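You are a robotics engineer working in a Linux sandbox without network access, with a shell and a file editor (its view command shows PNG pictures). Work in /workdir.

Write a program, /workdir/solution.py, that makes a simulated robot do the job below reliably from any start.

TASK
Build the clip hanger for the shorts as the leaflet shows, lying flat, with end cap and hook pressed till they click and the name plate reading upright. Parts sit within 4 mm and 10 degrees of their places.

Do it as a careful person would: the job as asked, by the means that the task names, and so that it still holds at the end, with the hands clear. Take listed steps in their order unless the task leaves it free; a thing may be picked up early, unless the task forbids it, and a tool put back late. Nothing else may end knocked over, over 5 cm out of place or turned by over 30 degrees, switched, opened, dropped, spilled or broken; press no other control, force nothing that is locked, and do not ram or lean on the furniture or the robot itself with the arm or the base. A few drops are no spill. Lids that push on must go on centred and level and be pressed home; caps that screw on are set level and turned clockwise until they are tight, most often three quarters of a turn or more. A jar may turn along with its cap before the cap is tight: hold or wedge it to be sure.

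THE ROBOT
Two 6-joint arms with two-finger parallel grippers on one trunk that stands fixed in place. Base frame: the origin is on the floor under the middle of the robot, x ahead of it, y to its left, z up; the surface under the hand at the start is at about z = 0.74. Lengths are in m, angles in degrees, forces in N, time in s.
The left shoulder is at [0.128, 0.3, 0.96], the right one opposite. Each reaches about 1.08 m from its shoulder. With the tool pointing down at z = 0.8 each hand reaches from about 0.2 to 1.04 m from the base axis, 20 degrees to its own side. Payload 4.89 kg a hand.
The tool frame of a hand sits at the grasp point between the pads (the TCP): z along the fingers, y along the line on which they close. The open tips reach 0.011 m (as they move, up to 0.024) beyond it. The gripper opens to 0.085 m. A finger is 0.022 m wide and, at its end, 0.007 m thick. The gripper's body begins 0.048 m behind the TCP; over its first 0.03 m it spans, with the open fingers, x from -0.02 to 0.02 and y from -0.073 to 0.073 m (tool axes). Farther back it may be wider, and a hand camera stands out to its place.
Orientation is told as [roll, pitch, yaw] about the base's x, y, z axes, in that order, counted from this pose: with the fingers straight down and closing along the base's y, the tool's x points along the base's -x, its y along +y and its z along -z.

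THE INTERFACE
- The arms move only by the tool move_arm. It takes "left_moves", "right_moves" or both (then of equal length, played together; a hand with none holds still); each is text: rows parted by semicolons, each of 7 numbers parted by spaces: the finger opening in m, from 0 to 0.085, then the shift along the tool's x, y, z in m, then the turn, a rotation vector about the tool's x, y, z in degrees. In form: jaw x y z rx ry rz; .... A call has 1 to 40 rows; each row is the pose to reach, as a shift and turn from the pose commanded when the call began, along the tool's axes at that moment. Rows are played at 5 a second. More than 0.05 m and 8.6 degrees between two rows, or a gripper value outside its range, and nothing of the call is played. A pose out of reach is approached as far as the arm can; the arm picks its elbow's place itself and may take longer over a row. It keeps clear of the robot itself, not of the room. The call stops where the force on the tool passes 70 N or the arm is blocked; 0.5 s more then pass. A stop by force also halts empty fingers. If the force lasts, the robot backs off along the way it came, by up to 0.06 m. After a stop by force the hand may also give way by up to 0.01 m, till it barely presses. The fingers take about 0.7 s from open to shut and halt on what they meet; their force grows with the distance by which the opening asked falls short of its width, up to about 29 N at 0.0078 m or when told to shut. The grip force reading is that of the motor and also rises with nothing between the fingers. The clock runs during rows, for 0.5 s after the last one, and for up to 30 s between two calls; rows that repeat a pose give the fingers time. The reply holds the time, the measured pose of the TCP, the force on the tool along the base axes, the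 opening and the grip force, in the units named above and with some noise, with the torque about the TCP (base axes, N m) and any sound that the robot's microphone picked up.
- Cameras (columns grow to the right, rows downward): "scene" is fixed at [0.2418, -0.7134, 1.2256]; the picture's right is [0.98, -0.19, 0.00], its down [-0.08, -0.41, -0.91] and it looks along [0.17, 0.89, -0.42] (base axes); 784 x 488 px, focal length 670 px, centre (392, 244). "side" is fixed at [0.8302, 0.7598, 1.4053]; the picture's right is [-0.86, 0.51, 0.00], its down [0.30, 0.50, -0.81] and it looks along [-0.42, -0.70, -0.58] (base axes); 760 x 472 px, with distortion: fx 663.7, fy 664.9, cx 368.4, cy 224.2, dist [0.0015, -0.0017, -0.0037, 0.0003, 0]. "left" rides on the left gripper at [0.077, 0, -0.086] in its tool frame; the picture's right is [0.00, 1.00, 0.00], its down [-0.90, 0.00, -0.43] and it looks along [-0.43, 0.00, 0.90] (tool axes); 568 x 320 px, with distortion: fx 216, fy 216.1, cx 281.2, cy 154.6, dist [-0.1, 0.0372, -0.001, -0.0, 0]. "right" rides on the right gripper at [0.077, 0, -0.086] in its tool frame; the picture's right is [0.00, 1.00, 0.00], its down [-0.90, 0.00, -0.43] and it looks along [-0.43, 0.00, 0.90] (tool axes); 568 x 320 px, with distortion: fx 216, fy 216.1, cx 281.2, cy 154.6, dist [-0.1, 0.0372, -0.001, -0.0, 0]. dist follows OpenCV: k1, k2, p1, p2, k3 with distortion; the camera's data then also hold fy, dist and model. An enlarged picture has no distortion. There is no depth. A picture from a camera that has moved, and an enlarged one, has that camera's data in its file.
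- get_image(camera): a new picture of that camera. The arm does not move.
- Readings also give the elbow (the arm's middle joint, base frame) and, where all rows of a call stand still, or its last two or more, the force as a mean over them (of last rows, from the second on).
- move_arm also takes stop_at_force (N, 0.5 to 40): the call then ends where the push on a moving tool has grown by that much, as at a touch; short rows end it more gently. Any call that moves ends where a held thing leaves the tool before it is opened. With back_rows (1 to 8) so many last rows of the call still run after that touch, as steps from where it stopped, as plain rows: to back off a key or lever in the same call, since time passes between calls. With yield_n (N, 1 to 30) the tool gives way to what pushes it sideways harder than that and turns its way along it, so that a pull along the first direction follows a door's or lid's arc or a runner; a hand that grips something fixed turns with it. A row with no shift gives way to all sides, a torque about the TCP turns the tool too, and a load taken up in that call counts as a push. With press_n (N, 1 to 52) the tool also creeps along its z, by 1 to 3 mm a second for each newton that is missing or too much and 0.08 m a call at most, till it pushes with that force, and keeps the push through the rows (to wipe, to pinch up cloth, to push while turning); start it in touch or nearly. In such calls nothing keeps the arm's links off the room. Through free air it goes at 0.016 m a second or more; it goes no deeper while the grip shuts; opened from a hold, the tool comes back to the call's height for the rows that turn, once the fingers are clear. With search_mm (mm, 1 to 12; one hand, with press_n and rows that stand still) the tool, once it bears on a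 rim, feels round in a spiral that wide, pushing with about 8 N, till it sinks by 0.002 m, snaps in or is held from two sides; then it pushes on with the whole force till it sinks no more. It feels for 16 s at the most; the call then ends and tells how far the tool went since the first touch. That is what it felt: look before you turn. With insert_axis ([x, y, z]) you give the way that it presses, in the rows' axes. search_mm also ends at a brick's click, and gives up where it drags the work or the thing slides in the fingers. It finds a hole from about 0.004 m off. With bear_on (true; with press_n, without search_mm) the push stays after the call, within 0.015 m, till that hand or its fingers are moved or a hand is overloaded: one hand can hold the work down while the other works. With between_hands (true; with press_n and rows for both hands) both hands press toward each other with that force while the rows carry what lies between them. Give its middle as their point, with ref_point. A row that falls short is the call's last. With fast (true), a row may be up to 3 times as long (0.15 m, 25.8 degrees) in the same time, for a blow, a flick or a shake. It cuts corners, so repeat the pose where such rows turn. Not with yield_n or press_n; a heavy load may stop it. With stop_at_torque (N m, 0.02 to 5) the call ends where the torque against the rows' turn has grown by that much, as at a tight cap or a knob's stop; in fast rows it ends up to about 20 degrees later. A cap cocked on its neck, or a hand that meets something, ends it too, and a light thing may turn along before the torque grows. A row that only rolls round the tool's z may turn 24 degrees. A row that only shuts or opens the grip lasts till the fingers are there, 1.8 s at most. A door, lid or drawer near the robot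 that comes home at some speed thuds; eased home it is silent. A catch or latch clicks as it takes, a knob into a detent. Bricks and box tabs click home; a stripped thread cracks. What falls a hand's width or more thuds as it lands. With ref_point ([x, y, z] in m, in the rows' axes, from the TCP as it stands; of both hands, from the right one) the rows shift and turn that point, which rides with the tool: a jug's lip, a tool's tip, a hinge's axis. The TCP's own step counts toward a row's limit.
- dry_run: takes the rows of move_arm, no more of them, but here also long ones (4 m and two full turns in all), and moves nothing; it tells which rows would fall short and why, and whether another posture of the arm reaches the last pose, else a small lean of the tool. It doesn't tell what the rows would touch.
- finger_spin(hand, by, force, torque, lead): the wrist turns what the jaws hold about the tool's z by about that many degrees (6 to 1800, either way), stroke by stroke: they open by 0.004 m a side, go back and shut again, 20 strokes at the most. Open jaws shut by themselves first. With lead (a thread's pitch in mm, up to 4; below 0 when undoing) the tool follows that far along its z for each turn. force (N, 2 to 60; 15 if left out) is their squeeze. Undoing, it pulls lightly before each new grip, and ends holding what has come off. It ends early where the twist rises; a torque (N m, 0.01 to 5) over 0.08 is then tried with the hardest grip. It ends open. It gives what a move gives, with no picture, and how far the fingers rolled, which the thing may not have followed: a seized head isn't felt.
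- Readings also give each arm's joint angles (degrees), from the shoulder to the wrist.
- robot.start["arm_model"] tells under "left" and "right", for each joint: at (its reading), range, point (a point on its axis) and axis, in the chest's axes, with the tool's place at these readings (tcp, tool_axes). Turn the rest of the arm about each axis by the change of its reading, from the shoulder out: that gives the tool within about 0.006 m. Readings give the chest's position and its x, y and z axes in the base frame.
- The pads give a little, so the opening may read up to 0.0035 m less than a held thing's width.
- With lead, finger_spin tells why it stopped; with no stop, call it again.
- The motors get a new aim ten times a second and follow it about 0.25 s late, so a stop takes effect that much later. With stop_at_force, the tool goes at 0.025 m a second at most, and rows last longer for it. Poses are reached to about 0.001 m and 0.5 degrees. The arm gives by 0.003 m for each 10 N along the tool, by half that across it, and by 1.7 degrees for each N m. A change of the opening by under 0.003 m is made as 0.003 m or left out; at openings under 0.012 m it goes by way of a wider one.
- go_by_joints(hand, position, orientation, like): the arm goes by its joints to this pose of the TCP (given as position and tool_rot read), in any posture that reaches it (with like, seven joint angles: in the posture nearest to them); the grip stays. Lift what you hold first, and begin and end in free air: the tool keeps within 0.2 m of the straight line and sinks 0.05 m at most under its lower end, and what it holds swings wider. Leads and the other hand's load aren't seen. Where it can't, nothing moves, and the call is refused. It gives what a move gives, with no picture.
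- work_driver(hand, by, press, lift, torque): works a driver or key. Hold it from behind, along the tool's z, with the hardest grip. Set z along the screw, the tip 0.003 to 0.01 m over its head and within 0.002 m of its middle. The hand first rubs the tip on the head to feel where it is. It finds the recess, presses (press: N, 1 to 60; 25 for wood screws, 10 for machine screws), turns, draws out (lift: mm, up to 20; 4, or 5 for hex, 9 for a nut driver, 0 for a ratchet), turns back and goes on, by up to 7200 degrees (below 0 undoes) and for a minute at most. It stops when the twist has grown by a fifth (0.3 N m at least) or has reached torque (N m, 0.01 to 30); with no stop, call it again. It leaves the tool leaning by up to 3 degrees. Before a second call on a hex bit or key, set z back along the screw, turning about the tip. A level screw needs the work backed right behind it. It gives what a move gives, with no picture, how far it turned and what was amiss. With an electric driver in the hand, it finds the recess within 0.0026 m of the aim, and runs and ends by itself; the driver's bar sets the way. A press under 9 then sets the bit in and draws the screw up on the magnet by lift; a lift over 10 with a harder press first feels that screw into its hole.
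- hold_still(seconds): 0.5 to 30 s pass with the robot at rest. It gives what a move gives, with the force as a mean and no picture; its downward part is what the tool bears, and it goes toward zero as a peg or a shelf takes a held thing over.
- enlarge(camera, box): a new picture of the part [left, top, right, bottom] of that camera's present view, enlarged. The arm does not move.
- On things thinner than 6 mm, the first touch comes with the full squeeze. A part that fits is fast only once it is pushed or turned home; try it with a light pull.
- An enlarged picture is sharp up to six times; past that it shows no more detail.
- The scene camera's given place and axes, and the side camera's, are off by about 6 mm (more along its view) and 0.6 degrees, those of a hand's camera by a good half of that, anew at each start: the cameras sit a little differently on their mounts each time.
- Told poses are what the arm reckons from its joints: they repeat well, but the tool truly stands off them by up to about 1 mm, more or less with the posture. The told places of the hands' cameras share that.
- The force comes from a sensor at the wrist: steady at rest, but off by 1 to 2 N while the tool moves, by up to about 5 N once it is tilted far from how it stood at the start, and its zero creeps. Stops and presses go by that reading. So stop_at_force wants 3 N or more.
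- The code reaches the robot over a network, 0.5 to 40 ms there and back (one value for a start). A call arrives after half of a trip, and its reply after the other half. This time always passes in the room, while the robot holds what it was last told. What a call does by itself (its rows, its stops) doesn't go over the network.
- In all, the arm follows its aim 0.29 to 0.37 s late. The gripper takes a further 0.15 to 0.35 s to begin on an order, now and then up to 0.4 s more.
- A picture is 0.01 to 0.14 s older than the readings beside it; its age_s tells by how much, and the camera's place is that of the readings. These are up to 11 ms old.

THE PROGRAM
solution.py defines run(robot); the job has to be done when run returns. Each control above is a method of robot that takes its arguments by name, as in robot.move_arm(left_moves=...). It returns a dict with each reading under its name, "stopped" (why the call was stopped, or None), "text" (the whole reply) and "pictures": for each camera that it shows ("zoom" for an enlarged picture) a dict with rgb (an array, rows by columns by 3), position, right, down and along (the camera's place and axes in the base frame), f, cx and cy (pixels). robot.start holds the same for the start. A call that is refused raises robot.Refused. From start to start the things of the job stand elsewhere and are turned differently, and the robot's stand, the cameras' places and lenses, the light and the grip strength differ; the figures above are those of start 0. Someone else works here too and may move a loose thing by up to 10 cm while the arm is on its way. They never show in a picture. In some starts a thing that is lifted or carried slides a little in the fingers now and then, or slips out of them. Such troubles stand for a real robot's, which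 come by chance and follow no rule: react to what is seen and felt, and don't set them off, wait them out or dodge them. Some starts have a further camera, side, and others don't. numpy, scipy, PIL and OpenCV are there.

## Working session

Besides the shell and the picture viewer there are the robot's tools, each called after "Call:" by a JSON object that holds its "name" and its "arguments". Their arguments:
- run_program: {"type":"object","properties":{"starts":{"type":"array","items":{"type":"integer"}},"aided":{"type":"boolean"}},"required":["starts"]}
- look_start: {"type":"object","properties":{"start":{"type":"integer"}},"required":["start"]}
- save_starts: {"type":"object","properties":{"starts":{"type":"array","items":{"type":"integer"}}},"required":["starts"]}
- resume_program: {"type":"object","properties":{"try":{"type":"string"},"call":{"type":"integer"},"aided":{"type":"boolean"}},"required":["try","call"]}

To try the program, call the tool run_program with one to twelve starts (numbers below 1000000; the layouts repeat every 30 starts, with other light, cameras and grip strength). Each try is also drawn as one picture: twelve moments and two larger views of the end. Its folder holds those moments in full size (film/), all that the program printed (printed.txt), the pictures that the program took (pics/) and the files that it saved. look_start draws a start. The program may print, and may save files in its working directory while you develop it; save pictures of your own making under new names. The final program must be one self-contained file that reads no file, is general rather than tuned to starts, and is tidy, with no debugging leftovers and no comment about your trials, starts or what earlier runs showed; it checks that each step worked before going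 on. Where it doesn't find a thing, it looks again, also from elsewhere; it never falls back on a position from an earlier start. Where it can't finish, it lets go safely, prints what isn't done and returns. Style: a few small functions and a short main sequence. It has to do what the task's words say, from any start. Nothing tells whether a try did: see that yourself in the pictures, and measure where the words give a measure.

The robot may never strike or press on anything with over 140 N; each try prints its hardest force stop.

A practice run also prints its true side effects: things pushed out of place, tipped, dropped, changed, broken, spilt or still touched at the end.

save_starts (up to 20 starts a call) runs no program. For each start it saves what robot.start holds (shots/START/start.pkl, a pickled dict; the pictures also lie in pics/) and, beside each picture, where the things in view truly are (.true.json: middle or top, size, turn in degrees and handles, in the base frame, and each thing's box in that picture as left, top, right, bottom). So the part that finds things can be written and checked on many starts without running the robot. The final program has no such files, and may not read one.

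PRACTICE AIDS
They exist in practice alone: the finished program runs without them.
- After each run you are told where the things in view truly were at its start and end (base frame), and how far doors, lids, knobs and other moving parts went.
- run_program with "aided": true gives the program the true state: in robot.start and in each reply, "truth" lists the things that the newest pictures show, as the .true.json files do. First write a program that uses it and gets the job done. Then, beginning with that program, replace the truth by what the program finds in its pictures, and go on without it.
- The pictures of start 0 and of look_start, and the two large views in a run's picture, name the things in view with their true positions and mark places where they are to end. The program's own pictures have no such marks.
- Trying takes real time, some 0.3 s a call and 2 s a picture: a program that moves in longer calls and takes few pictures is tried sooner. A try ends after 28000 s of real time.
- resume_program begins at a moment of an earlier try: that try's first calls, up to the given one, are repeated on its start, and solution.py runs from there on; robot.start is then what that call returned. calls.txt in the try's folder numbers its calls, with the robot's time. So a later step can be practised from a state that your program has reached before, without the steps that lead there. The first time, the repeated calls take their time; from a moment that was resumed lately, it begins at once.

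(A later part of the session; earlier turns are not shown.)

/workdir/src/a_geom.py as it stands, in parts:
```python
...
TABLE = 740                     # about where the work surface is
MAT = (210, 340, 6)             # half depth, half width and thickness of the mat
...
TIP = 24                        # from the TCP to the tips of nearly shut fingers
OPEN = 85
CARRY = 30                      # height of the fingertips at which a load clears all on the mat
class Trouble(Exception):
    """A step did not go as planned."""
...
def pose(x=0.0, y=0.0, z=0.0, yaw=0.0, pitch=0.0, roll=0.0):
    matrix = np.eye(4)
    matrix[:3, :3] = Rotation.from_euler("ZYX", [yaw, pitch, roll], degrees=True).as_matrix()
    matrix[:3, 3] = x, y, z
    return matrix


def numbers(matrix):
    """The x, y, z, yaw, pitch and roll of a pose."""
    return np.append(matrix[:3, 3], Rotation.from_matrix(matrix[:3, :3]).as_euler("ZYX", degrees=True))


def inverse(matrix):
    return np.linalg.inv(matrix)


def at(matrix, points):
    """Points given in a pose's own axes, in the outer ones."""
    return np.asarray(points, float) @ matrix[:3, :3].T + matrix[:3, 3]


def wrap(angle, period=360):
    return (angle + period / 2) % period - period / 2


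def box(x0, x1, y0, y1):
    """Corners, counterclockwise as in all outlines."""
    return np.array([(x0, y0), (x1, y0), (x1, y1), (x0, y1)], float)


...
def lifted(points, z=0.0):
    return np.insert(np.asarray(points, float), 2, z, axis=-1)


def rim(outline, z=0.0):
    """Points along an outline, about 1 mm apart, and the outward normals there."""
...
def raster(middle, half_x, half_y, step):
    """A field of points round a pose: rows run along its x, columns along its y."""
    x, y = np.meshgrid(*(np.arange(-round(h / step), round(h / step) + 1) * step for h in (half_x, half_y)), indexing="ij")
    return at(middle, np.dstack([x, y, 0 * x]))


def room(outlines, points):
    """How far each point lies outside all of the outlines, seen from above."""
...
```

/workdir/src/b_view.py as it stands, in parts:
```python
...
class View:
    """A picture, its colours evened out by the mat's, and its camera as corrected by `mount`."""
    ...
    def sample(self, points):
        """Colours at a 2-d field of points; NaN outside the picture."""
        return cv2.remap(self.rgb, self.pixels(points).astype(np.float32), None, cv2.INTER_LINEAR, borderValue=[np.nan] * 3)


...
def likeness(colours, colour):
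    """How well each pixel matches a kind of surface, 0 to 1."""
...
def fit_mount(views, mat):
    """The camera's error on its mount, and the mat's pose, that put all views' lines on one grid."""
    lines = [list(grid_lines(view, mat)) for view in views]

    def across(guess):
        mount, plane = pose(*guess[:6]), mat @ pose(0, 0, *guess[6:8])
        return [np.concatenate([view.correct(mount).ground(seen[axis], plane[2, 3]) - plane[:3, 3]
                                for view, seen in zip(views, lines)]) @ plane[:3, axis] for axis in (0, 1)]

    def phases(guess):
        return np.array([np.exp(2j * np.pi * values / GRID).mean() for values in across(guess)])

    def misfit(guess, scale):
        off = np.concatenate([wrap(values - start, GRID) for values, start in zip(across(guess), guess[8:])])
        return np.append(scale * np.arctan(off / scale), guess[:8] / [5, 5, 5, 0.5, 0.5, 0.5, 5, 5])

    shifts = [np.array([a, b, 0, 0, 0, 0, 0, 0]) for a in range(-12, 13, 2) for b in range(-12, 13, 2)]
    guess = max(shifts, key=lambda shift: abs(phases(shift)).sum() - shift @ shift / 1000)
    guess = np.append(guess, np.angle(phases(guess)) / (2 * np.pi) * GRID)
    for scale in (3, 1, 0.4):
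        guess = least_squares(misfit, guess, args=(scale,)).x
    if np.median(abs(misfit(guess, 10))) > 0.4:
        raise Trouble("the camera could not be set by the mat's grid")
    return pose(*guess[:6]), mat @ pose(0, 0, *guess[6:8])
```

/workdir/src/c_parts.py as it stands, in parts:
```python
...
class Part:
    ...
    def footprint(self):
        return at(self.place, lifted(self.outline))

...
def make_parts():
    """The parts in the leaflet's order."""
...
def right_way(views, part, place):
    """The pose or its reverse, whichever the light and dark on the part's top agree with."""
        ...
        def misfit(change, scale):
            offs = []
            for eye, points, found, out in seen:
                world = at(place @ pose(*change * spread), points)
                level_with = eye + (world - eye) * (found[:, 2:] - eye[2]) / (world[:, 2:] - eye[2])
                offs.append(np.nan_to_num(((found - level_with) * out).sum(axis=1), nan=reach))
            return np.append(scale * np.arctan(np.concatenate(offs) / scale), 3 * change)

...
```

```bash
cd /workdir; sed -i '/DBG.append/d' src/c_parts.py
cat > src/d_arm.py <<'E'

# ---------------------------------------------------------------- arms

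class Arm:
    """One arm. Its pose is that of the fingertips' middle; unturned, it closes along y, camera toward the robot."""

    def __init__(self, robot, name):
        self.robot, self.name, self.side = robot, name, 1 if name == "left" else -1
        self.reply, self.jaw = robot.start, OPEN
        self.pose = self.measured()
        self.lens = robot.start["pictures"][name]
        self.camera = inverse(self.pose) @ View(self.lens).told
        self.shoulder = 1000 * np.add(robot.start["arm_model"][name]["point"][0], robot.start["chest position"])
        self.mount, self.mat = np.eye(4), pose(550, 0, TABLE + MAT[2])

    def read(self, what):
        return np.array(self.reply[f"{self.name}_{what}"], float)

    def measured(self):
        return pose(*1000 * self.read("position"), *self.read("tool_rot")[::-1]) @ pose(z=-TIP)

    def opening(self):
        return 1000 * float(self.read("width"))

    def wrist(self, place):
        """How far the last joint stands from the middle of its range at this pose."""
        x, y, _ = place[:3, 3] - self.shoulder
        return wrap(numbers(place)[3] - np.degrees(np.arctan2(y, x) + self.side * np.arcsin(min(1, 134 / np.hypot(x, y)))))

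    def move(self, goal, jaw=None, step=40, rest=1, loaded=False, **options):
        """Goes straight to a pose. Tells why the call was stopped, if it was."""
        self.jaw = self.jaw if jaw is None else jaw
        start, way = numbers(self.pose), numbers(goal) - numbers(self.pose)
        turn = self.wrist(goal) - self.wrist(self.pose)
        way[3] = turn + wrap(way[3] - turn)
        count = int(np.ceil(max(np.linalg.norm(way[:3]) / step, np.linalg.norm(way[3:]) / 7, 1)))
        path = [pose(*start + way * min(k / count, 1)) for k in range(1, count + rest + 1)]
        while path:
            rows, path = path[:40], path[40:]
            self.reply = self.robot.move_arm(**{f"{self.name}_moves": ";".join(map(self.row, rows))}, **options)
            self.follow(rows[-1], loaded or path)
            if self.reply["stopped"]:
                return self.reply["stopped"]
        return None

    def row(self, place):
        tool = pose(z=TIP, pitch=180)
        change = inverse(self.pose @ tool) @ place @ tool
        values = [self.jaw / 1000, *change[:3, 3] / 1000, *Rotation.from_matrix(change[:3, :3]).as_rotvec(degrees=True)]
        return " ".join(f"{value:.5f}" for value in values)

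    def follow(self, commanded, strained):
        """Keeps track of the commanded pose, from which the next rows count, by blending the readings in."""
        error = numbers(inverse(commanded) @ self.measured())
        trust = 1 if self.reply["stopped"] else 0 if strained else 1 if np.linalg.norm(error) > 2 else 0.3
        self.pose = commanded @ pose(*trust * error)

    def reach(self, goal, **options):
        """A move through free air, which has to arrive."""
        stopped = self.move(goal, **options)
        if stopped or np.linalg.norm((self.pose - goal)[:3, 3]) > 8:
            raise Trouble(f"the {self.name} hand did not get where it should: {stopped or 'out of reach'}")

    def above(self, place, height=CARRY):
        """A pose, raised where it is lower than this over the mat."""
        return pose(z=max(0, self.mat[2, 3] + height - place[2, 3])) @ place

    def rise(self):
        if self.above(self.pose)[2, 3] > self.pose[2, 3] + 2:
            self.reach(self.above(self.pose), step=15, rest=0)

    def travel(self, goal, **options):
        """Rises clear of all on the mat, and goes to a pose or as near over it as stays clear."""
        self.rise()
        self.reach(self.above(goal), **options)

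    def lower(self, goal, **options):
        """Goes to a pose on the mat from above, feeling for anything in the way."""
        self.travel(goal, **options)
        if self.move(goal, step=5, stop_at_force=5):
            raise Trouble(f"the {self.name} hand met something on its way down")

    def release(self, jaw):
        self.move(self.pose, jaw=jaw, rest=2)
        self.rise()

    def stand_by(self):
        home = pose(420, self.side * 500, 1000)
        if np.linalg.norm(self.pose - home) > 5:
            self.travel(home, jaw=OPEN)

    def picture(self, points):
        """An enlarged picture of these points."""
        size = np.array(self.lens["rgb"].shape[1::-1])
        lens = np.array([[self.lens["f"], 0, self.lens["cx"]], [0, self.lens["f"], self.lens["cy"]], [0, 0, 1]])
        rays = at(inverse(self.pose @ self.camera @ self.mount), points)
        pixels = cv2.projectPoints(rays, np.zeros(3), np.zeros(3), lens, np.array(self.lens.get("dist", np.zeros(5))))[0][:, 0]
        corners = [*np.clip(pixels.min(axis=0), 0, size - 40), *np.clip(pixels.max(axis=0), 40, size)]
        return View(self.robot.enlarge(camera=self.name, box=[int(c) for c in corners])["pictures"]["zoom"], self.mount)

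    def look(self, spot, half, eye):
        """A picture of a field round a pose, from a point in that pose's axes, or higher where the leaflet is near."""
        near_leaflet = max(0, at(inverse(self.mat) @ spot, eye)[0] - 0.7 * MAT[0])
        eye = np.add(eye, [0, 0, max(0, 1.5 * near_leaflet + 150 - eye[2])])
        hand = spot @ pose(pitch=11 + np.degrees(np.arctan2(eye[0], eye[2])))
        hand[:3, 3] += at(spot, eye) - (hand @ self.camera)[:3, 3]
        self.travel(hand, jaw=OPEN, rest=2)
        return self.picture(at(spot, lifted(box(-half[0], half[0], -half[1], half[1]))))

    def find_mat(self):
        """Finds the mat roughly, from high above."""
        points = raster(self.mat, 400, 600, 4)
        for x in (420, 500, 340):
            self.reach(pose(x, 0, 1080), rest=2)
            green = likeness(self.picture(points[::100, ::150].reshape(-1, 3)).sample(points), "mat") > 0.5
            x, y, z = points[cv2.morphologyEx(np.uint8(green), cv2.MORPH_OPEN, np.ones((3, 3))) > 0].T
            if len(x) > MAT[0] * MAT[1] / 10:
                return pose(x.max() - MAT[0], (y.min() + y.max()) / 2, z[0])
        raise Trouble("the mat is not in sight")

    def calibrate(self, mat):
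        """Finds how the camera sits on the hand, and the mat's height, from views of the mat's grid."""
        self.mat = mat
        for shift in (0, -40, 40):
            views = [self.look(mat @ pose(x + shift, self.side * y, yaw=self.side * yaw), (0.38 * eye[2], 0.8 * eye[2]), eye)
                     for x, y, yaw, eye in ((0, 220, 0, (-50, 0, 260)), (80, 200, 0, (20, 0, 170)), (90, -20, 0, (-85, 0, 160)),
                                            (70, 120, 30, (-30, 0, 160)), (70, 120, -50, (-30, 0, 160)), (70, 120, -120, (-30, 0, 160)))]
            mount, plane, error = fit_mount(views, mat)
            if error < 0.4:
                self.mount, self.mat = mount, plane
                return
        raise Trouble(f"the {self.name} camera could not be set by the mat's grid")

E
python3 - <<'E'
s=open('/workdir/src/b_view.py').read()
a=s.index('    if np.median(abs(misfit(guess, 10))) > 0.4:')
s=s[:a]+'''    return pose(*guess[:6]), mat @ pose(0, 0, *guess[6:8]), np.median(abs(misfit(guess, 10)))

'''
s=s.replace('''"""The camera's error on its mount, and the mat's pose, that put all views' lines on one grid."""''','''"""The camera's error on its mount and the mat's pose that put all views' lines on one grid, and how nearly."""''')
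open('/workdir/src/b_view.py','w').write(s)
E
cat > src/e_job.py <<'E'

# ---------------------------------------------------------------- the work place

class Bench:
    """The two arms, and what they know of the parts."""

    def __init__(self, robot):
        self.left, self.right = Arm(robot, "left"), Arm(robot, "right")
        self.parts = make_parts()
        self.frame = self.parts[0]
        self.frame.seated = True
        self.rests = []         # outlines of the blocks under the rod and the hook
        self.load = None        # the arm that holds a part, the part, and the pose at which it took it

    def named(self, name):
        return next(part for part in self.parts if part.name == name)

    def alone(self, arm):
        """Gives an arm the whole mat to itself."""
        (self.left if arm is self.right else self.right).stand_by()
        return arm

    def nearer(self, part):
        return self.alone(self.left if part.place[1, 3] > self.right.mat[1, 3] + 80 else self.right)

    def others(self, part):
        return [other for other in self.parts if other is not part and other.place is not None]

    def obstacles(self, part):
        return [other.footprint() for other in self.others(part)] + self.rests * (part.colour != "metal")

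    def zone(self, part):
        return at(self.frame.place, lifted(part.zone))

    def settle(self, part, place):
        """Notes where a part is; what is built in goes with the frame."""
        part.place = place
        for other in self.others(part) if part is self.frame else ():
            if other.seated:
                other.place = place @ other.seat


def survey(bench, shift):
    """Looks over the whole mat for the frame and all that is not built in."""
    arm = bench.alone(bench.right)
    views = [arm.look(arm.mat @ pose(x + shift, y - shift), (135, 280), (-60, 0, 330))
             for x, y in ((-115, 190), (115, 190), (115, -190), (-115, -190))]
    loose = sorted((part for part in bench.parts if not part.seated), key=lambda part: -np.ptp(part.outline))
    for part in loose:
        part.place = None
    for part in [bench.frame, *loose]:
        field = arm.mat @ pose(-10, 0, part.rise)
        bench.settle(part, match(views, part, field, (270, 460), 2, part.turns(4), bench.others(part))[1])
    right, left = bench.named("right clip"), bench.named("left clip")
    if not right.seated and not left.seated and right.place[1, 3] > left.place[1, 3]:
        right.place, left.place = left.place, right.place
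    if not bench.rests:
        bench.rests = [at(bench.named(name).place, lifted(box(x - 8, x + 8, -half, half)))
                       for name, x, half in (("rod", 90, 14), ("rod", -100, 14), ("hook", -45, 13), ("hook", 31, 33))]


def find(bench, arm, part):
    """Measures a part from close by. Wire, which may lie on its rests or off them, is seen from two sides."""
    rise = part.seat[2, 3] + bench.frame.rise if part.seated else part.rise
    spot = pose(*part.place[:2, 3], arm.mat[2, 3] + rise)
    half = abs(part.footprint() - spot[:3, 3]).max(axis=0)[:2] + 22
    height = max(150, half[0] / 0.38, half[1] / 1.05)
    sides = (0.3, -0.3) if part.colour == "metal" else (0,)
    views = [arm.look(spot, half, height * (part.place[:3, 1] * side + [0, 0, 1])) for side in sides]
    large = np.ptp(part.outline) > 100
    turns = numbers(part.place)[3] + np.arange(-10, 10.1, 1) if large else part.turns(1.5)
    score, place = match(views, part, spot, half, 1 if large else 0.5, turns, bench.others(part))
    place, share = refine(views, part, place)
    if part.colour == "metal":
        leaning, better = refine(views, part, place, level=False)
        if abs(at(leaning, lifted(part.outline))[:, 2] - spot[2, 3]).max() > 2.5:
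            place, share = leaning, better
    if score < 0.35 or share < 0.5:
        raise Trouble(f"the {part.name} is not where it was")
    bench.settle(part, right_way(views, part, place))


def check(bench, arm, part, slack):
    """Makes sure by a picture that a part lies in its seat; else it counts as loose again."""
    part.place, part.seated = bench.frame.place @ part.seat, True
    try:
        find(bench, arm, part)
        x, y, _, yaw = numbers(inverse(bench.frame.place @ part.seat) @ part.place)[:4]
        swing = abs(np.radians(wrap(yaw, part.period))) * abs(part.outline).max()
        if np.hypot(x, y) > slack or swing > 1.5 * slack:
            raise Trouble(f"the {part.name} is off its place")
    except Trouble:
        part.seated = False
        raise


# ---------------------------------------------------------------- handling

def best_grip(bench, arm, part, goal, shifts=(0,)):
    """The hand's pose in a part's axes that leaves the fingers and the wrist most room, and how much that is."""
    fingers = np.array([(x, side * (part.width / 2 + y), 0) for x in range(-11, 12, 2) for y in (4, 10, 16) for side in (-1, 1)])
    grips = [pose(shift) @ part.grip @ pose(yaw=flip) for shift in shifts for flip in (0, 180)]
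    gaps = room(bench.obstacles(part), np.array([at(part.place @ grip, fingers) for grip in grips])).min(axis=1)
    merits = [min(3, gap, *((170 - abs(arm.wrist(place @ grip))) / 10 for place in (part.place, goal))) for grip, gap in zip(grips, gaps)]
    return grips[np.argmax(merits)], max(merits)


def take(bench, arm, part, grip):
    """Grips a part where it was last seen. Gives the hand's pose in the part's axes."""
    hand = arm.above(part.place @ grip, 1.5)
    arm.lower(hand, jaw=part.width + (10 if part.width > 10 else 16))
    arm.move(hand, jaw=0, rest=3)
    bench.load = arm, part, hand
    if abs(arm.opening() - part.width) > 2.5:
        raise Trouble(f"the {part.name} is not in the fingers")
    return inverse(part.place) @ hand


def fetch(bench, arm, part):
    """Takes a part as it has to be held for its seat, first laying it elsewhere where that can't be done."""
    find(bench, arm, part)
    if best_grip(bench, arm, part, bench.frame.place @ part.seat)[1] <= 0:
        lay_aside(bench, arm, part)
        find(bench, arm, part)
    return take(bench, arm, part, best_grip(bench, arm, part, bench.frame.place @ part.seat)[0])


def put_down(bench, hand):
    """Lowers the load to about this pose of the hand, till it bears on something, and lets go."""
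    arm, part, _ = bench.load
    arm.move(pose(z=-0.5) @ hand, step=3, stop_at_force=4)
    bench.load = None
    arm.release(part.width + 8)


def free_spot(bench, arm, part):
    """The nearest pose on the mat at which a part and the fingers round it are in the way of nothing."""
    spots = raster(arm.mat @ pose(z=part.rise), MAT[0] - 50, MAT[1] - 40, 10).reshape(-1, 3)
    half = abs(part.outline).max(axis=0) + [0, 20]
    zones = [bench.zone(other) for other in bench.parts if not other.seated]
    gaps = room(bench.obstacles(part) + zones, spots[:, None] + raster(pose(yaw=90), *half, 5).reshape(-1, 3)).min(axis=1)
    return pose(*spots[np.argmax(50 * np.minimum(gaps, 15) - np.linalg.norm(spots - part.place[:3, 3], axis=1))], 90)


def lay_aside(bench, arm, part):
    spot = free_spot(bench, arm, part)
    shifts = sorted(np.linspace(-0.6, 0.6, 7) * abs(part.outline).max() - part.grip[0, 3], key=abs)
    grip = take(bench, arm, part, best_grip(bench, arm, part, spot, shifts)[0])
    arm.lower(pose(z=8) @ spot @ grip)
    put_down(bench, spot @ grip)
    bench.settle(part, spot)


def make_room(bench, part):
    """Lays aside the loose parts that are in the way of fitting this one."""
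    for other in bench.others(part):
        if not other.seated and room([bench.zone(part)], at(other.place, rim(other.outline)[0])).min() == 0:
            arm = bench.nearer(other)
            find(bench, arm, other)
            lay_aside(bench, arm, other)


def feel_in(bench, start, goal, nudges):
    """Moves the load from one pose of the hand to another; where it meets an edge, backs off and tries beside it."""
    arm, part, _ = bench.load
    way = (goal - start)[:3, 3] / np.linalg.norm((goal - start)[:3, 3])
    for nudge in nudges:
        short = max(0, (goal - arm.pose)[:3, 3] @ way)
        arm.reach(pose(*-short * way) @ goal @ nudge)
        if not arm.move(goal @ nudge, step=5, stop_at_force=5):
            return nudge
        if arm.opening() < 2:
            raise Trouble(f"the {part.name} slipped out of the fingers")
        arm.reach(pose(*-3 * way) @ arm.pose)
    arm.reach(start, step=10)
    raise Trouble(f"the {part.name} does not go in")


def pattern(first, second):
    """Nudges that try two small changes of pose, then both and twice as much."""
    steps = sorted(((a, b) for a in range(-2, 3) for b in range(-2, 3) if a * a + b * b <= 4), key=np.linalg.norm)
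    return [pose(*a * np.array(first, float) + b * np.array(second, float)) for a, b in steps]


def press(bench, start, goal, nudges):
    """Feels the load onto its hole or pin and presses it along its x till it clicks, then lets go."""
    arm, part, _ = bench.load
    way = (goal - start)[:3, 3] / np.linalg.norm((goal - start)[:3, 3])
    goal = goal @ feel_in(bench, start, pose(*-5 * way) @ goal, nudges)
    for depth in range(-2, 36, 2):
        stopped = arm.move(pose(*depth * way) @ goal, step=2, loaded=True)
        part.seated = "snap" in arm.reply.get("heard", "")
        if part.seated or stopped or abs(arm.read("force") @ way) > 32:
            break
    arm.move(pose(*2 * way) @ goal if part.seated else start, step=2, loaded=True)
    if not part.seated:
        raise Trouble(f"the {part.name} did not click")
    bench.load = None
    arm.release(part.width + 12)


def recover(bench):
    """Puts back what is held, and takes both hands off the work."""
    if bench.load:
        arm, part, origin = bench.load
        try:
            if arm.opening() > 2:
                arm.lower(pose(z=8) @ origin)
                put_down(bench, origin)
        except Trouble as trouble:
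            print(f"Letting go of the {part.name} here: {trouble}")
        bench.load = None
        arm.release(min(OPEN, arm.opening() + 10))
    for arm in (bench.left, bench.right):
        arm.move(arm.above(arm.pose), step=15)
    for arm in (bench.left, bench.right):
        arm.stand_by()


# ---------------------------------------------------------------- the leaflet's steps

def set_in(bench, part):
    """Sets the sleeve, a clip, the cube or the name plate down in its seat."""
    arm = bench.nearer(part)
    find(bench, arm, bench.frame)
    grip = fetch(bench, arm, part)
    hand = bench.frame.place @ part.seat @ grip
    arm.travel(pose(z=15) @ hand, rest=2)
    early = 1.5 if part.seat[2, 3] else 7
    nudge = feel_in(bench, arm.pose, pose(z=early) @ hand, pattern([0.8, 0], [0, 0.8]))
    put_down(bench, hand @ nudge)
    check(bench, arm, part, 1)


def thread(bench, rod):
    """Slides the rod in from the right while the left hand holds the frame down: by its middle, then by its head."""
    arm, helper = bench.alone(bench.right), bench.left
    find(bench, arm, bench.frame)
    for part in bench.parts[1:4]:
        check(bench, arm, part, 1.5)
    grip = fetch(bench, arm, rod)
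    seat = bench.frame.place @ rod.seat
    start = seat @ pose(-325) @ grip
    arm.travel(start)
    helper.lower(bench.frame.place @ pose(-20, 144, 11), jaw=0, rest=3)
    helper.move(helper.pose, press_n=12, bear_on=True, rest=5)
    arm.lower(start, rest=2)
    feel_in(bench, start, seat @ pose(-121) @ grip, pattern([0, 0, 0, 0.5], [0, 0, 0, 0, 0.5]))
    bench.load = None
    arm.release(20)
    rod.place, head = seat @ pose(-121), pose(-163.5, 0, -5.5)
    arm.lower(rod.place @ head, jaw=26)
    arm.move(arm.pose, jaw=0, rest=3)
    if arm.opening() < 11:
        raise Trouble("the rod's head is not in the fingers")
    bench.load = arm, rod, arm.pose
    nudge = feel_in(bench, arm.pose, seat @ pose(-4) @ head, pattern([0, 0, 0, 0.35], [0, 0, 0, 0, 0.35]))
    arm.move(seat @ pose(2) @ head @ nudge, step=2, stop_at_force=4)
    bench.load, rod.place, rod.seated = None, seat, True
    arm.release(24)
    helper.rise()


def press_cap(bench, cap):
    """Presses the end cap on while the right fingers stand behind the rod's head."""
    arm, helper = bench.alone(bench.left), bench.right
    find(bench, arm, bench.frame)
    grip = fetch(bench, arm, cap)
    seat = bench.frame.place @ cap.seat
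    start = seat @ pose(17) @ grip
    arm.travel(start)
    helper.lower(bench.frame.place @ pose(-40, -189, -5.5, 90), jaw=0, rest=3)
    helper.move(bench.frame.place @ pose(-40, -183, -5.5, 90), step=2, stop_at_force=5)
    arm.lower(start, rest=2)
    press(bench, start, seat @ grip, pattern([0, 1.5], [0, 0, 1.5]))
    helper.reach(helper.pose @ pose(-3))
    helper.rise()


def press_hook(bench, hook):
    """Presses the hook in through the cube while the right fingers back the frame from inside."""
    arm, helper = bench.alone(bench.left), bench.right
    find(bench, arm, bench.frame)
    check(bench, arm, bench.named("cube"), 1.5)
    grip = fetch(bench, arm, hook)
    seat = bench.frame.place @ hook.seat
    start = seat @ pose(37) @ grip
    arm.travel(start)
    helper.lower(bench.frame.place @ pose(-7, 0, -0.5, pitch=-30), jaw=35)
    helper.move(bench.frame.place @ pose(-2.5, 0, -0.5, pitch=-30), step=2, stop_at_force=5)
    arm.lower(start, rest=2)
    press(bench, start, seat @ grip, pattern([0, 1.5], [0, 0, 1.5]))
    helper.reach(bench.frame.place @ pose(-6, 0, -0.5, pitch=-30))
    helper.rise()


def build(bench):
    """Fits part after part. After trouble it puts back what it holds, looks again and goes on from what it sees."""
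    steps = {"rod": thread, "end cap": press_cap, "hook": press_hook}
    for attempt in range(12):
        try:
            survey(bench, 25 * (attempt % 3))
            for part in bench.parts:
                if not part.seated:
                    make_room(bench, part)
                    steps.get(part.name, set_in)(bench, part)
            return
        except Trouble as trouble:
            print(f"Looking again: {trouble}")
            recover(bench)


def run(robot):
    bench = Bench(robot)
    try:
        mat = bench.alone(bench.right).find_mat()
        for arm in (bench.left, bench.right):
            bench.alone(arm).calibrate(mat)
        build(bench)
        recover(bench)
    except (Trouble, robot.Refused) as trouble:
        print(f"Stopped: {trouble}")
    missing = [part.name for part in bench.parts if not part.seated]
    print(f"Not fitted: {', '.join(missing)}" if missing else "The hanger is built.")
E
cat > src/z_debug.py <<'E'

# ================= debugging aids (not part of the final program)
import pickle, time, traceback
np.set_printoptions(suppress=True, precision=1, linewidth=200)
NAME={'frame':'wooden hanger frame','sleeve':'non-slip sleeve','rod':'hanger rod','right clip':'waistband clip','left clip':'waistband clip','hook':'swivel hook','end cap':'rod end cap','cube':'size cube','name plate':'name plate'}
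LOG={'finds':[],'truth':{}}
VERBOSE=True
def _note(r):
    if isinstance(r,dict) and r.get('truth'):
        LOG['last']=r['truth']
def _true(part,truth):
    c=[t for t in truth if t['name']==NAME[part.name]]
    if not c: return None
    return min(c,key=lambda t:np.linalg.norm(np.array(t['centre'][:2])*1000-part.place[:2,3]))
def _tstr(t): return 'unseen' if t is None else f"{np.array(t['centre'])*1000} yaw {t['yaw']} tilt {t['tilt']} z {np.array(t['foot_top_z'])*1000}"
_move=Arm.move
def move(self,goal,**k):
    r=_move(self,goal,**k); _note(self.reply); LOG['n']=LOG.get('n',0)+1
    e=numbers(inverse(goal)@self.measured())
    if r or k.get('loaded') or 'heard' in self.reply or 'press_n' in k or (VERBOSE and ('stop_at_force' in k or k.get('jaw')==0)):
        print(f"      t{self.reply['t']:.0f} {self.name} {numbers(goal)} err {np.array2string(e,precision=2)} F {self.read('force')} w {self.opening():.1f} {self.reply.get('heard','')} {str(r)[:70] if r else ''}")
    return r
Arm.move=move
_pic=Arm.picture
def picture(self,points):
    rb=self.robot
    class R:
        def enlarge(_,**k):
            r=rb.enlarge(**k); _note(r); LOG.setdefault('pics',[]).append((r['pictures']['zoom'],self.mount)); return r
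    self.robot=R()
    try: return _pic(self,points)
    finally: self.robot=rb
Arm.picture=picture
_match,_refine=match,refine
def match(*a):
    r=_match(*a); LOG['score']=r[0]
    if a[4]==2: print(f'   survey {a[1].name} {r[0]:.2f} {numbers(r[1])[[0,1,3]]}')
    return r
def refine(*a,**k):
    r=_refine(*a,**k); LOG.setdefault('ref',[]).append(r); return r
_find=find
def find(bench,arm,part):
    LOG['ref']=[]; n=len(LOG.get('pics',[])); before=part.place
    try: _find(bench,arm,part)
    finally:
        t=_true(part,LOG.get('last',[]))
        print(f"  find {part.name} ({arm.name}) pic {n} sc {LOG.get('score',0):.2f}",*[f'{numbers(p)} {s:.2f}' for p,s in LOG['ref']],'| true',_tstr(t), '| seat err', numbers(inverse(bench.frame.place@part.seat)@part.place)[[0,1,3]] if part.seated and part is not bench.frame else '')
        LOG['finds'].append((part.name,arm.name,n,len(LOG.get('pics',[])),before,part.place,arm.mat,t,part.seated,[(o.name,o.place) for o in bench.others(part)]))
_cal=Arm.calibrate
def calibrate(self,mat):
    _cal(self,mat); print(self.name,'mount',np.round(numbers(self.mount),2).tolist(),'mat',np.round(numbers(self.mat),2).tolist())
Arm.calibrate=calibrate
def _wrap(name):
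    f=globals()[name]
    def g(bench,*a):
        p=[x for x in a if isinstance(x,Part)]
        print(f"{name} {p[0].name if p else ''} t={bench.right.reply['t']:.0f}/{bench.left.reply['t']:.0f}")
        return f(bench,*a)
    globals()[name]=g
for n in ('set_in','thread','press_cap','press_hook','lay_aside','recover','survey'): _wrap(n)
_run=run
def run(robot):
    t0=time.time()
    try: _run(robot)
    except Exception: traceback.print_exc(); print(traceback.format_exc())
    print('real',round(time.time()-t0),'moves',LOG.get('n'),'pics',len(LOG.get('pics',[])))
    pickle.dump(LOG,open('log.pkl','wb'))
E
cat > mk.sh <<'E'
#!/bin/bash
cd /workdir; cat src/a_geom.py src/b_view.py src/c_parts.py src/d_arm.py src/e_job.py > clean.py
if [ "$1" = clean ]; then cp clean.py solution.py; else cat clean.py src/z_debug.py > solution.py; fi
python3 -c "import solution"; wc -l clean.py
E
chmod +x mk.sh; ./mk.sh
```

```text
795 clean.py
```

Call:
{"name": "run_program", "arguments": {"starts": [0,1,2,3], "aided": true}}

```text
start 0: the program ran to its end; ended at 245 s after 131 calls; force stops 0; side effects: hanger frame is still touched; hanger rod is still touched; picture: runs/018_start0/film.png
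truly, at the start (base frame, m): waistband clip middle [0.373, 0.288, 0.754], turned -163.0 degrees; waistband clip middle [0.226, -0.075, 0.754], turned 176.0 degrees; non-slip sleeve middle [0.317, 0.11, 0.754], turned 178.0 degrees; hanger rod middle [0.262, 0.06, 0.759], turned -180.0 degrees; size cube middle [0.41, -0.16, 0.754], turned -90.0 degrees; name plate middle [0.577, -0.215, 0.752], turned 149.0 degrees; rod end cap middle [0.322, 0.33, 0.753], turned 90.0 degrees; swivel hook middle [0.534, 0.32, 0.756], turned -90.0 degrees; wooden hanger frame middle [0.44, 0.08, 0.754], turned -90.0 degrees; clip hanger leaflet middle [0.771, 0.079, 0.873], turned -87.0 degrees; green project board middle [0.432, 0.08, 0.75], turned -90.0 degrees
truly, at the end (base frame, m): waistband clip middle [0.389, 0.203, 0.754], turned -90.0 degrees; waistband clip middle [0.39, -0.043, 0.754], turned -90.0 degrees; non-slip sleeve middle [0.399, 0.08, 0.754], turned 103.0 degrees; hanger rod middle [0.4, -0.245, 0.754], turned 29.0 degrees; size cube middle [0.329, -0.151, 0.754], turned -66.0 degrees; name plate middle [0.577, -0.215, 0.752], turned 149.0 degrees; rod end cap middle [0.322, 0.329, 0.753], turned 90.0 degrees; swivel hook middle [0.534, 0.32, 0.756], turned -90.0 degrees; green project board middle [0.432, 0.08, 0.75], turned -90.0 degrees; wooden hanger frame middle [0.44, 0.08, 0.754], turned -90.0 degrees; clip hanger leaflet middle [0.771, 0.079, 0.873], turned -87.0 degrees
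.09 -0.    0.2 ] F [0.5 0.  0.1] w 22.1  
      t232 right [262.   10.2 753.8  90.1   0.    0. ] err [ 0.01  0.11  0.05 -0.09  0.1  -0.3 ] F [ 0.5 -0.7  0.9] w 5.6  
      t238 left [420.1 223.6 775.3  -0.   -0.   -0. ] err [-0.45  0.47 -0.94  0.15 -0.1   0.  ] F [-0.4  0.7  0.4] w 0.0  
      t240 left [420.1 223.6 765.3  -0.   -0.   -0. ] err [-0.75  0.57 -0.35  0.15 -0.1   0.  ] F [ 0.3 -0.2  0.5] w 0.0  
      t242 left [419.9 223.8 765.1  -0.   -0.   -0. ] err [-0.27  0.1  -3.35  0.1   0.03  0.  ] F [-2.6  0.6 11.5] w 0.0  
      t245 right [ 399.7 -295.9  748.8   90.     0.    -0. ] err [ 0.17 -0.13 -0.05  0.15  0.2   0.  ] F [-0.2  0.3 -1.5] w 5.6  
Traceback (most recent call last):
  File "solution.py", line 859, in run
    try: _run(robot)
         ~~~~^^^^^^^
  File "solution.py", line 790, in run
    build(bench)
    ~~~~~^^^^^^^
  File "solution.py", line 777, in build
    steps.get(part.name, set_in)(bench, part)
    ~~~~~~~~~~~~~~~~~~~~~~~~~~~~^^^^^^^^^^^^^
  File "solution.py", line 853, in g
    return f(bench,*a)
  File "solution.py", line 719, in thread
    feel_in(bench, start, seat @ pose(-121) @ grip, pattern([0, 0, 0, 0.5], [0, 0, 0, 0, 0.5]))
                                                    ~~~~~~~^^^^^^^^^^^^^^^^^^^^^^^^^^^^^^^^^^^
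  File "solution.py", line 653, in pattern
    return [pose(*a * np.array(first, float) + b * np.array(second, float)) for a, b in steps]
                  ~~~~~~~~~~~~~~~~~~~~~~~~~~~^~~~~~~~~~~~~~~~~~~~~~~~~~~~~
ValueError: operands could not be broadcast together with shapes (4,) (5,) 
Traceback (most recent call last):
  File "solution.py", line 859, in run
    try: _run(robot)
         ~~~~^^^^^^^
  File "solution.py", line 790, in run
    build(bench)
    ~~~~~^^^^^^^
  File "solution.py", line 777, in build
    steps.get(part.name, set_in)(bench, part)
    ~~~~~~~~~~~~~~~~~~~~~~~~~~~~^^^^^^^^^^^^^
  File "solution.py", line 853, in g
    return f(bench,*a)
  File "solution.py", line 719, in thread
    feel_in(bench, start, seat @ pose(-121) @ grip, pattern([0, 0, 0, 0.5], [0, 0, 0, 0, 0.5]))
                                                    ~~~~~~~^^^^^^^^^^^^^^^^^^^^^^^^^^^^^^^^^^^
  File "solution.py", line 653, in pattern
    return [pose(*a * np.array(first, float) + b * np.array(second, float)) for a, b in steps]
                  ~~~~~~~~~~~~~~~~~~~~~~~~~~~^~~~~~~~~~~~~~~~~~~~~~~~~~~~~
ValueError: operands could not be broadcast together with shapes (4,) (5,) 

real 507 moves 94 pics 37

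start 1: the program ran to its end; ended at 275 s after 148 calls; force stops 0; side effects: hanger frame is still touched; hanger rod is still touched; picture: runs/018_start1/film.png
truly, at the start (base frame, m): waistband clip middle [0.433, 0.311, 0.754], turned -167.0 degrees; waistband clip middle [0.389, -0.377, 0.752], turned -42.0 degrees; non-slip sleeve middle [0.367, 0.01, 0.754], turned 176.0 degrees; hanger rod middle [0.312, -0.039, 0.759], turned -180.0 degrees; size cube middle [0.46, -0.26, 0.754], turned -90.0 degrees; name plate middle [0.539, -0.333, 0.752], turned 133.0 degrees; rod end cap middle [0.372, 0.23, 0.753], turned 90.0 degrees; swivel hook middle [0.584, 0.22, 0.756], turned -90.0 degrees; wooden hanger frame middle [0.49, -0.02, 0.754], turned -90.0 degrees; green project board middle [0.482, -0.02, 0.75], turned -90.0 degrees; clip hanger leaflet middle [0.815, 0.003, 0.873], turned -89.0 degrees
truly, at the end (base frame, m): waistband clip middle [0.439, 0.103, 0.754], turned -90.0 degrees; waistband clip middle [0.44, -0.143, 0.754], turned -90.0 degrees; non-slip sleeve middle [0.45, -0.02, 0.754], turned 96.0 degrees; hanger rod middle [0.449, -0.346, 0.754], turned 60.0 degrees; size cube middle [0.53, -0.264, 0.754], turned -90.0 degrees; name plate middle [0.539, -0.333, 0.752], turned 133.0 degrees; rod end cap middle [0.372, 0.229, 0.753], turned 90.0 degrees; swivel hook middle [0.584, 0.22, 0.756], turned -90.0 degrees; green project board middle [0.482, -0.02, 0.75], turned -90.0 degrees; wooden hanger frame middle [0.49, -0.02, 0.754], turned -90.0 degrees; clip hanger leaflet middle [0.815, 0.003, 0.873], turned -89.0 degrees
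08 -0.1  -0.1 ] F [0.4 0.6 0.5] w 21.6  
      t261 right [311.7 -88.8 753.2  89.9   0.    0. ] err [-0.11 -0.4   0.03  0.08 -0.1  -0.1 ] F [ 0.9  0.2 -0.3] w 5.6  
      t268 left [470.  124.  775.4  -0.1  -0.   -0. ] err [ 0.07  0.02 -0.82  0.16  0.1  -0.1 ] F [-1.3  0.2  0.7] w 0.0  
      t270 left [470.  124.  764.7  -0.1  -0.   -0. ] err [-0.13  0.02 -0.17  0.16  0.1  -0.1 ] F [-0.6  0.5  1. ] w 0.0  
      t272 left [470.  124.  764.6  -0.    0.   -0. ] err [ 0.01 -0.15 -3.22  0.11  0.07  0.03] F [-2.7  1.9 11.6] w 0.0  
      t275 right [ 449.5 -395.4  748.2   89.9    0.    -0. ] err [-0.25  0.7   0.53  0.06  0.2   0.1 ] F [ 0.8 -0.1 -0.4] w 5.6  
Traceback (most recent call last):
  File "solution.py", line 859, in run
    try: _run(robot)
         ~~~~^^^^^^^
  File "solution.py", line 790, in run
    build(bench)
    ~~~~~^^^^^^^
  File "solution.py", line 777, in build
    steps.get(part.name, set_in)(bench, part)
    ~~~~~~~~~~~~~~~~~~~~~~~~~~~~^^^^^^^^^^^^^
  File "solution.py", line 853, in g
    return f(bench,*a)
  File "solution.py", line 719, in thread
    feel_in(bench, start, seat @ pose(-121) @ grip, pattern([0, 0, 0, 0.5], [0, 0, 0, 0, 0.5]))
                                                    ~~~~~~~^^^^^^^^^^^^^^^^^^^^^^^^^^^^^^^^^^^
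  File "solution.py", line 653, in pattern
    return [pose(*a * np.array(first, float) + b * np.array(second, float)) for a, b in steps]
                  ~~~~~~~~~~~~~~~~~~~~~~~~~~~^~~~~~~~~~~~~~~~~~~~~~~~~~~~~
ValueError: operands could not be broadcast together with shapes (4,) (5,) 
Traceback (most recent call last):
  File "solution.py", line 859, in run
    try: _run(robot)
         ~~~~^^^^^^^
  File "solution.py", line 790, in run
    build(bench)
    ~~~~~^^^^^^^
  File "solution.py", line 777, in build
    steps.get(part.name, set_in)(bench, part)
    ~~~~~~~~~~~~~~~~~~~~~~~~~~~~^^^^^^^^^^^^^
  File "solution.py", line 853, in g
    return f(bench,*a)
  File "solution.py", line 719, in thread
    feel_in(bench, start, seat @ pose(-121) @ grip, pattern([0, 0, 0, 0.5], [0, 0, 0, 0, 0.5]))
                                                    ~~~~~~~^^^^^^^^^^^^^^^^^^^^^^^^^^^^^^^^^^^
  File "solution.py", line 653, in pattern
    return [pose(*a * np.array(first, float) + b * np.array(second, float)) for a, b in steps]
                  ~~~~~~~~~~~~~~~~~~~~~~~~~~~^~~~~~~~~~~~~~~~~~~~~~~~~~~~~
ValueError: operands could not be broadcast together with shapes (4,) (5,) 

real 549 moves 108 pics 40

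start 2: the program ran to its end; ended at 317 s after 172 calls; force stops 0; side effects: hanger frame is still touched; hanger rod is still touched; picture: runs/018_start2/film.png
truly, at the start (base frame, m): waistband clip middle [0.305, 0.305, 0.754], turned -8.0 degrees; waistband clip middle [0.659, -0.159, 0.754], turned -40.0 degrees; non-slip sleeve middle [0.367, 0.06, 0.754], turned 176.0 degrees; hanger rod middle [0.312, 0.01, 0.759], turned -180.0 degrees; size cube middle [0.46, -0.21, 0.754], turned -90.0 degrees; name plate middle [0.476, -0.159, 0.752], turned 9.0 degrees; rod end cap middle [0.372, 0.28, 0.753], turned 90.0 degrees; swivel hook middle [0.584, 0.27, 0.756], turned -90.0 degrees; wooden hanger frame middle [0.49, 0.03, 0.754], turned -90.0 degrees; green project board middle [0.482, 0.03, 0.75], turned -90.0 degrees; clip hanger leaflet middle [0.812, 0.032, 0.873], turned -90.0 degrees
truly, at the end (base frame, m): waistband clip middle [0.439, 0.153, 0.754], turned -89.0 degrees; waistband clip middle [0.439, -0.093, 0.754], turned -90.0 degrees; non-slip sleeve middle [0.449, 0.03, 0.754], turned 98.0 degrees; hanger rod middle [0.45, -0.296, 0.754], turned 168.0 degrees; size cube middle [0.374, -0.17, 0.754], turned 180.0 degrees; name plate middle [0.525, -0.159, 0.752], turned 90.0 degrees; rod end cap middle [0.372, 0.279, 0.753], turned 90.0 degrees; swivel hook middle [0.584, 0.27, 0.756], turned -90.0 degrees; green project board middle [0.482, 0.03, 0.75], turned -90.0 degrees; wooden hanger frame middle [0.49, 0.03, 0.754], turned -90.0 degrees; clip hanger leaflet middle [0.812, 0.032, 0.873], turned -90.0 degrees
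 0.17 -0.09  0.1   0.  ] F [-0.4  0.1  1.2] w 22.0  
      t304 right [311.9 -39.3 754.1  90.1   0.   -0. ] err [-0.08  0.13  0.07 -0.09  0.1   0.  ] F [-0.5  0.5  1.5] w 5.5  
      t311 left [469.1 174.3 774.5   0.1  -0.   -0. ] err [ 0.77  0.18 -0.71  0.19  0.    0.  ] F [0.1 0.6 0.7] w 0.0  
      t312 left [469.1 174.3 765.6   0.1  -0.   -0. ] err [0.67 0.38 0.07 0.19 0.   0.  ] F [0.  0.5 0.1] w 0.0  
      t314 left [469.3 174.4 765.6   0.2  -0.   -0. ] err [ 0.77  0.17 -3.75  0.14  0.    0.  ] F [-2.   1.7 11.1] w 0.0  
      t317 right [ 450.1 -345.2  749.1   90.1    0.    -0. ] err [-0.12  0.2  -0.03 -0.11  0.1   0.  ] F [-0.1  0.   0. ] w 5.5  
Traceback (most recent call last):
  File "solution.py", line 859, in run
    try: _run(robot)
         ~~~~^^^^^^^
  File "solution.py", line 790, in run
    build(bench)
    ~~~~~^^^^^^^
  File "solution.py", line 777, in build
    steps.get(part.name, set_in)(bench, part)
    ~~~~~~~~~~~~~~~~~~~~~~~~~~~~^^^^^^^^^^^^^
  File "solution.py", line 853, in g
    return f(bench,*a)
  File "solution.py", line 719, in thread
    feel_in(bench, start, seat @ pose(-121) @ grip, pattern([0, 0, 0, 0.5], [0, 0, 0, 0, 0.5]))
                                                    ~~~~~~~^^^^^^^^^^^^^^^^^^^^^^^^^^^^^^^^^^^
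  File "solution.py", line 653, in pattern
    return [pose(*a * np.array(first, float) + b * np.array(second, float)) for a, b in steps]
                  ~~~~~~~~~~~~~~~~~~~~~~~~~~~^~~~~~~~~~~~~~~~~~~~~~~~~~~~~
ValueError: operands could not be broadcast together with shapes (4,) (5,) 
Traceback (most recent call last):
  File "solution.py", line 859, in run
    try: _run(robot)
         ~~~~^^^^^^^
  File "solution.py", line 790, in run
    build(bench)
    ~~~~~^^^^^^^
  File "solution.py", line 777, in build
    steps.get(part.name, set_in)(bench, part)
    ~~~~~~~~~~~~~~~~~~~~~~~~~~~~^^^^^^^^^^^^^
  File "solution.py", line 853, in g
    return f(bench,*a)
  File "solution.py", line 719, in thread
    feel_in(bench, start, seat @ pose(-121) @ grip, pattern([0, 0, 0, 0.5], [0, 0, 0, 0, 0.5]))
                                                    ~~~~~~~^^^^^^^^^^^^^^^^^^^^^^^^^^^^^^^^^^^
  File "solution.py", line 653, in pattern
    return [pose(*a * np.array(first, float) + b * np.array(second, float)) for a, b in steps]
                  ~~~~~~~~~~~~~~~~~~~~~~~~~~~^~~~~~~~~~~~~~~~~~~~~~~~~~~~~
ValueError: operands could not be broadcast together with shapes (4,) (5,) 

real 634 moves 126 pics 46

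start 3: the program ran to its end; ended at 221 s after 123 calls; force stops 0; side effects: hanger frame is still touched; hanger rod is still touched; picture: runs/018_start3/film.png
truly, at the start (base frame, m): waistband clip middle [0.65, 0.167, 0.754], turned -15.0 degrees; waistband clip middle [0.513, -0.199, 0.754], turned -33.0 degrees; non-slip sleeve middle [0.367, 0.06, 0.754], turned -176.0 degrees; hanger rod middle [0.312, 0.01, 0.759], turned -180.0 degrees; size cube middle [0.46, -0.21, 0.754], turned -90.0 degrees; name plate middle [0.507, -0.305, 0.752], turned 16.0 degrees; rod end cap middle [0.372, 0.28, 0.753], turned 90.0 degrees; swivel hook middle [0.584, 0.27, 0.756], turned -90.0 degrees; clip hanger leaflet middle [0.825, 0.029, 0.873], turned -94.0 degrees; wooden hanger frame middle [0.49, 0.03, 0.754], turned -90.0 degrees; green project board middle [0.482, 0.03, 0.75], turned -90.0 degrees
truly, at the end (base frame, m): waistband clip middle [0.44, 0.153, 0.754], turned -90.0 degrees; waistband clip middle [0.441, -0.094, 0.754], turned -90.0 degrees; non-slip sleeve middle [0.45, 0.03, 0.754], turned 100.0 degrees; hanger rod middle [0.451, -0.295, 0.754], turned 180.0 degrees; size cube middle [0.531, -0.21, 0.754], turned -90.0 degrees; name plate middle [0.507, -0.305, 0.752], turned 16.0 degrees; rod end cap middle [0.372, 0.279, 0.753], turned 90.0 degrees; swivel hook middle [0.584, 0.27, 0.756], turned -90.0 degrees; green project board middle [0.482, 0.03, 0.75], turned -90.0 degrees; wooden hanger frame middle [0.49, 0.03, 0.754], turned -90.0 degrees; clip hanger leaflet middle [0.825, 0.029, 0.873], turned -94.0 degrees
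  0.1  -0.1 ] F [ 0.3 -0.3  0.8] w 22.4  
      t208 right [312.9 -39.6 754.1  90.2   0.   -0. ] err [-0.18 -0.17  0.05 -0.02  0.1  -0.1 ] F [ 0.4 -0.2  1. ] w 5.7  
      t214 left [469.3 174.1 775.1   0.3  -0.   -0. ] err [-0.2  -0.46 -0.33 -0.08  0.    0.2 ] F [-0.2  0.3  0. ] w 0.0  
      t216 left [469.3 174.1 765.6   0.3  -0.   -0. ] err [ 0.1   0.34  0.05 -0.08  0.    0.2 ] F [-0.2  0.   0.5] w 0.0  
      t217 left [469.3 174.2 765.6   0.3  -0.    0.1] err [ 0.17  0.23 -4.17 -0.06 -0.    0.14] F [-2.5  0.7 11.2] w 0.0  
      t221 right [ 451.8 -345.4  749.1   90.3    0.    -0. ] err [ 0.1  -0.04 -0.35 -0.08  0.1  -0.2 ] F [ 0.  -0.3 -0.4] w 5.7  
Traceback (most recent call last):
  File "solution.py", line 859, in run
    try: _run(robot)
         ~~~~^^^^^^^
  File "solution.py", line 790, in run
    build(bench)
    ~~~~~^^^^^^^
  File "solution.py", line 777, in build
    steps.get(part.name, set_in)(bench, part)
    ~~~~~~~~~~~~~~~~~~~~~~~~~~~~^^^^^^^^^^^^^
  File "solution.py", line 853, in g
    return f(bench,*a)
  File "solution.py", line 719, in thread
    feel_in(bench, start, seat @ pose(-121) @ grip, pattern([0, 0, 0, 0.5], [0, 0, 0, 0, 0.5]))
                                                    ~~~~~~~^^^^^^^^^^^^^^^^^^^^^^^^^^^^^^^^^^^
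  File "solution.py", line 653, in pattern
    return [pose(*a * np.array(first, float) + b * np.array(second, float)) for a, b in steps]
                  ~~~~~~~~~~~~~~~~~~~~~~~~~~~^~~~~~~~~~~~~~~~~~~~~~~~~~~~~
ValueError: operands could not be broadcast together with shapes (4,) (5,) 
Traceback (most recent call last):
  File "solution.py", line 859, in run
    try: _run(robot)
         ~~~~^^^^^^^
  File "solution.py", line 790, in run
    build(bench)
    ~~~~~^^^^^^^
  File "solution.py", line 777, in build
    steps.get(part.name, set_in)(bench, part)
    ~~~~~~~~~~~~~~~~~~~~~~~~~~~~^^^^^^^^^^^^^
  File "solution.py", line 853, in g
    return f(bench,*a)
  File "solution.py", line 719, in thread
    feel_in(bench, start, seat @ pose(-121) @ grip, pattern([0, 0, 0, 0.5], [0, 0, 0, 0, 0.5]))
                                                    ~~~~~~~^^^^^^^^^^^^^^^^^^^^^^^^^^^^^^^^^^^
  File "solution.py", line 653, in pattern
    return [pose(*a * np.array(first, float) + b * np.array(second, float)) for a, b in steps]
                  ~~~~~~~~~~~~~~~~~~~~~~~~~~~^~~~~~~~~~~~~~~~~~~~~~~~~~~~~
ValueError: operands could not be broadcast together with shapes (4,) (5,) 

real 455 moves 90 pics 33
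```

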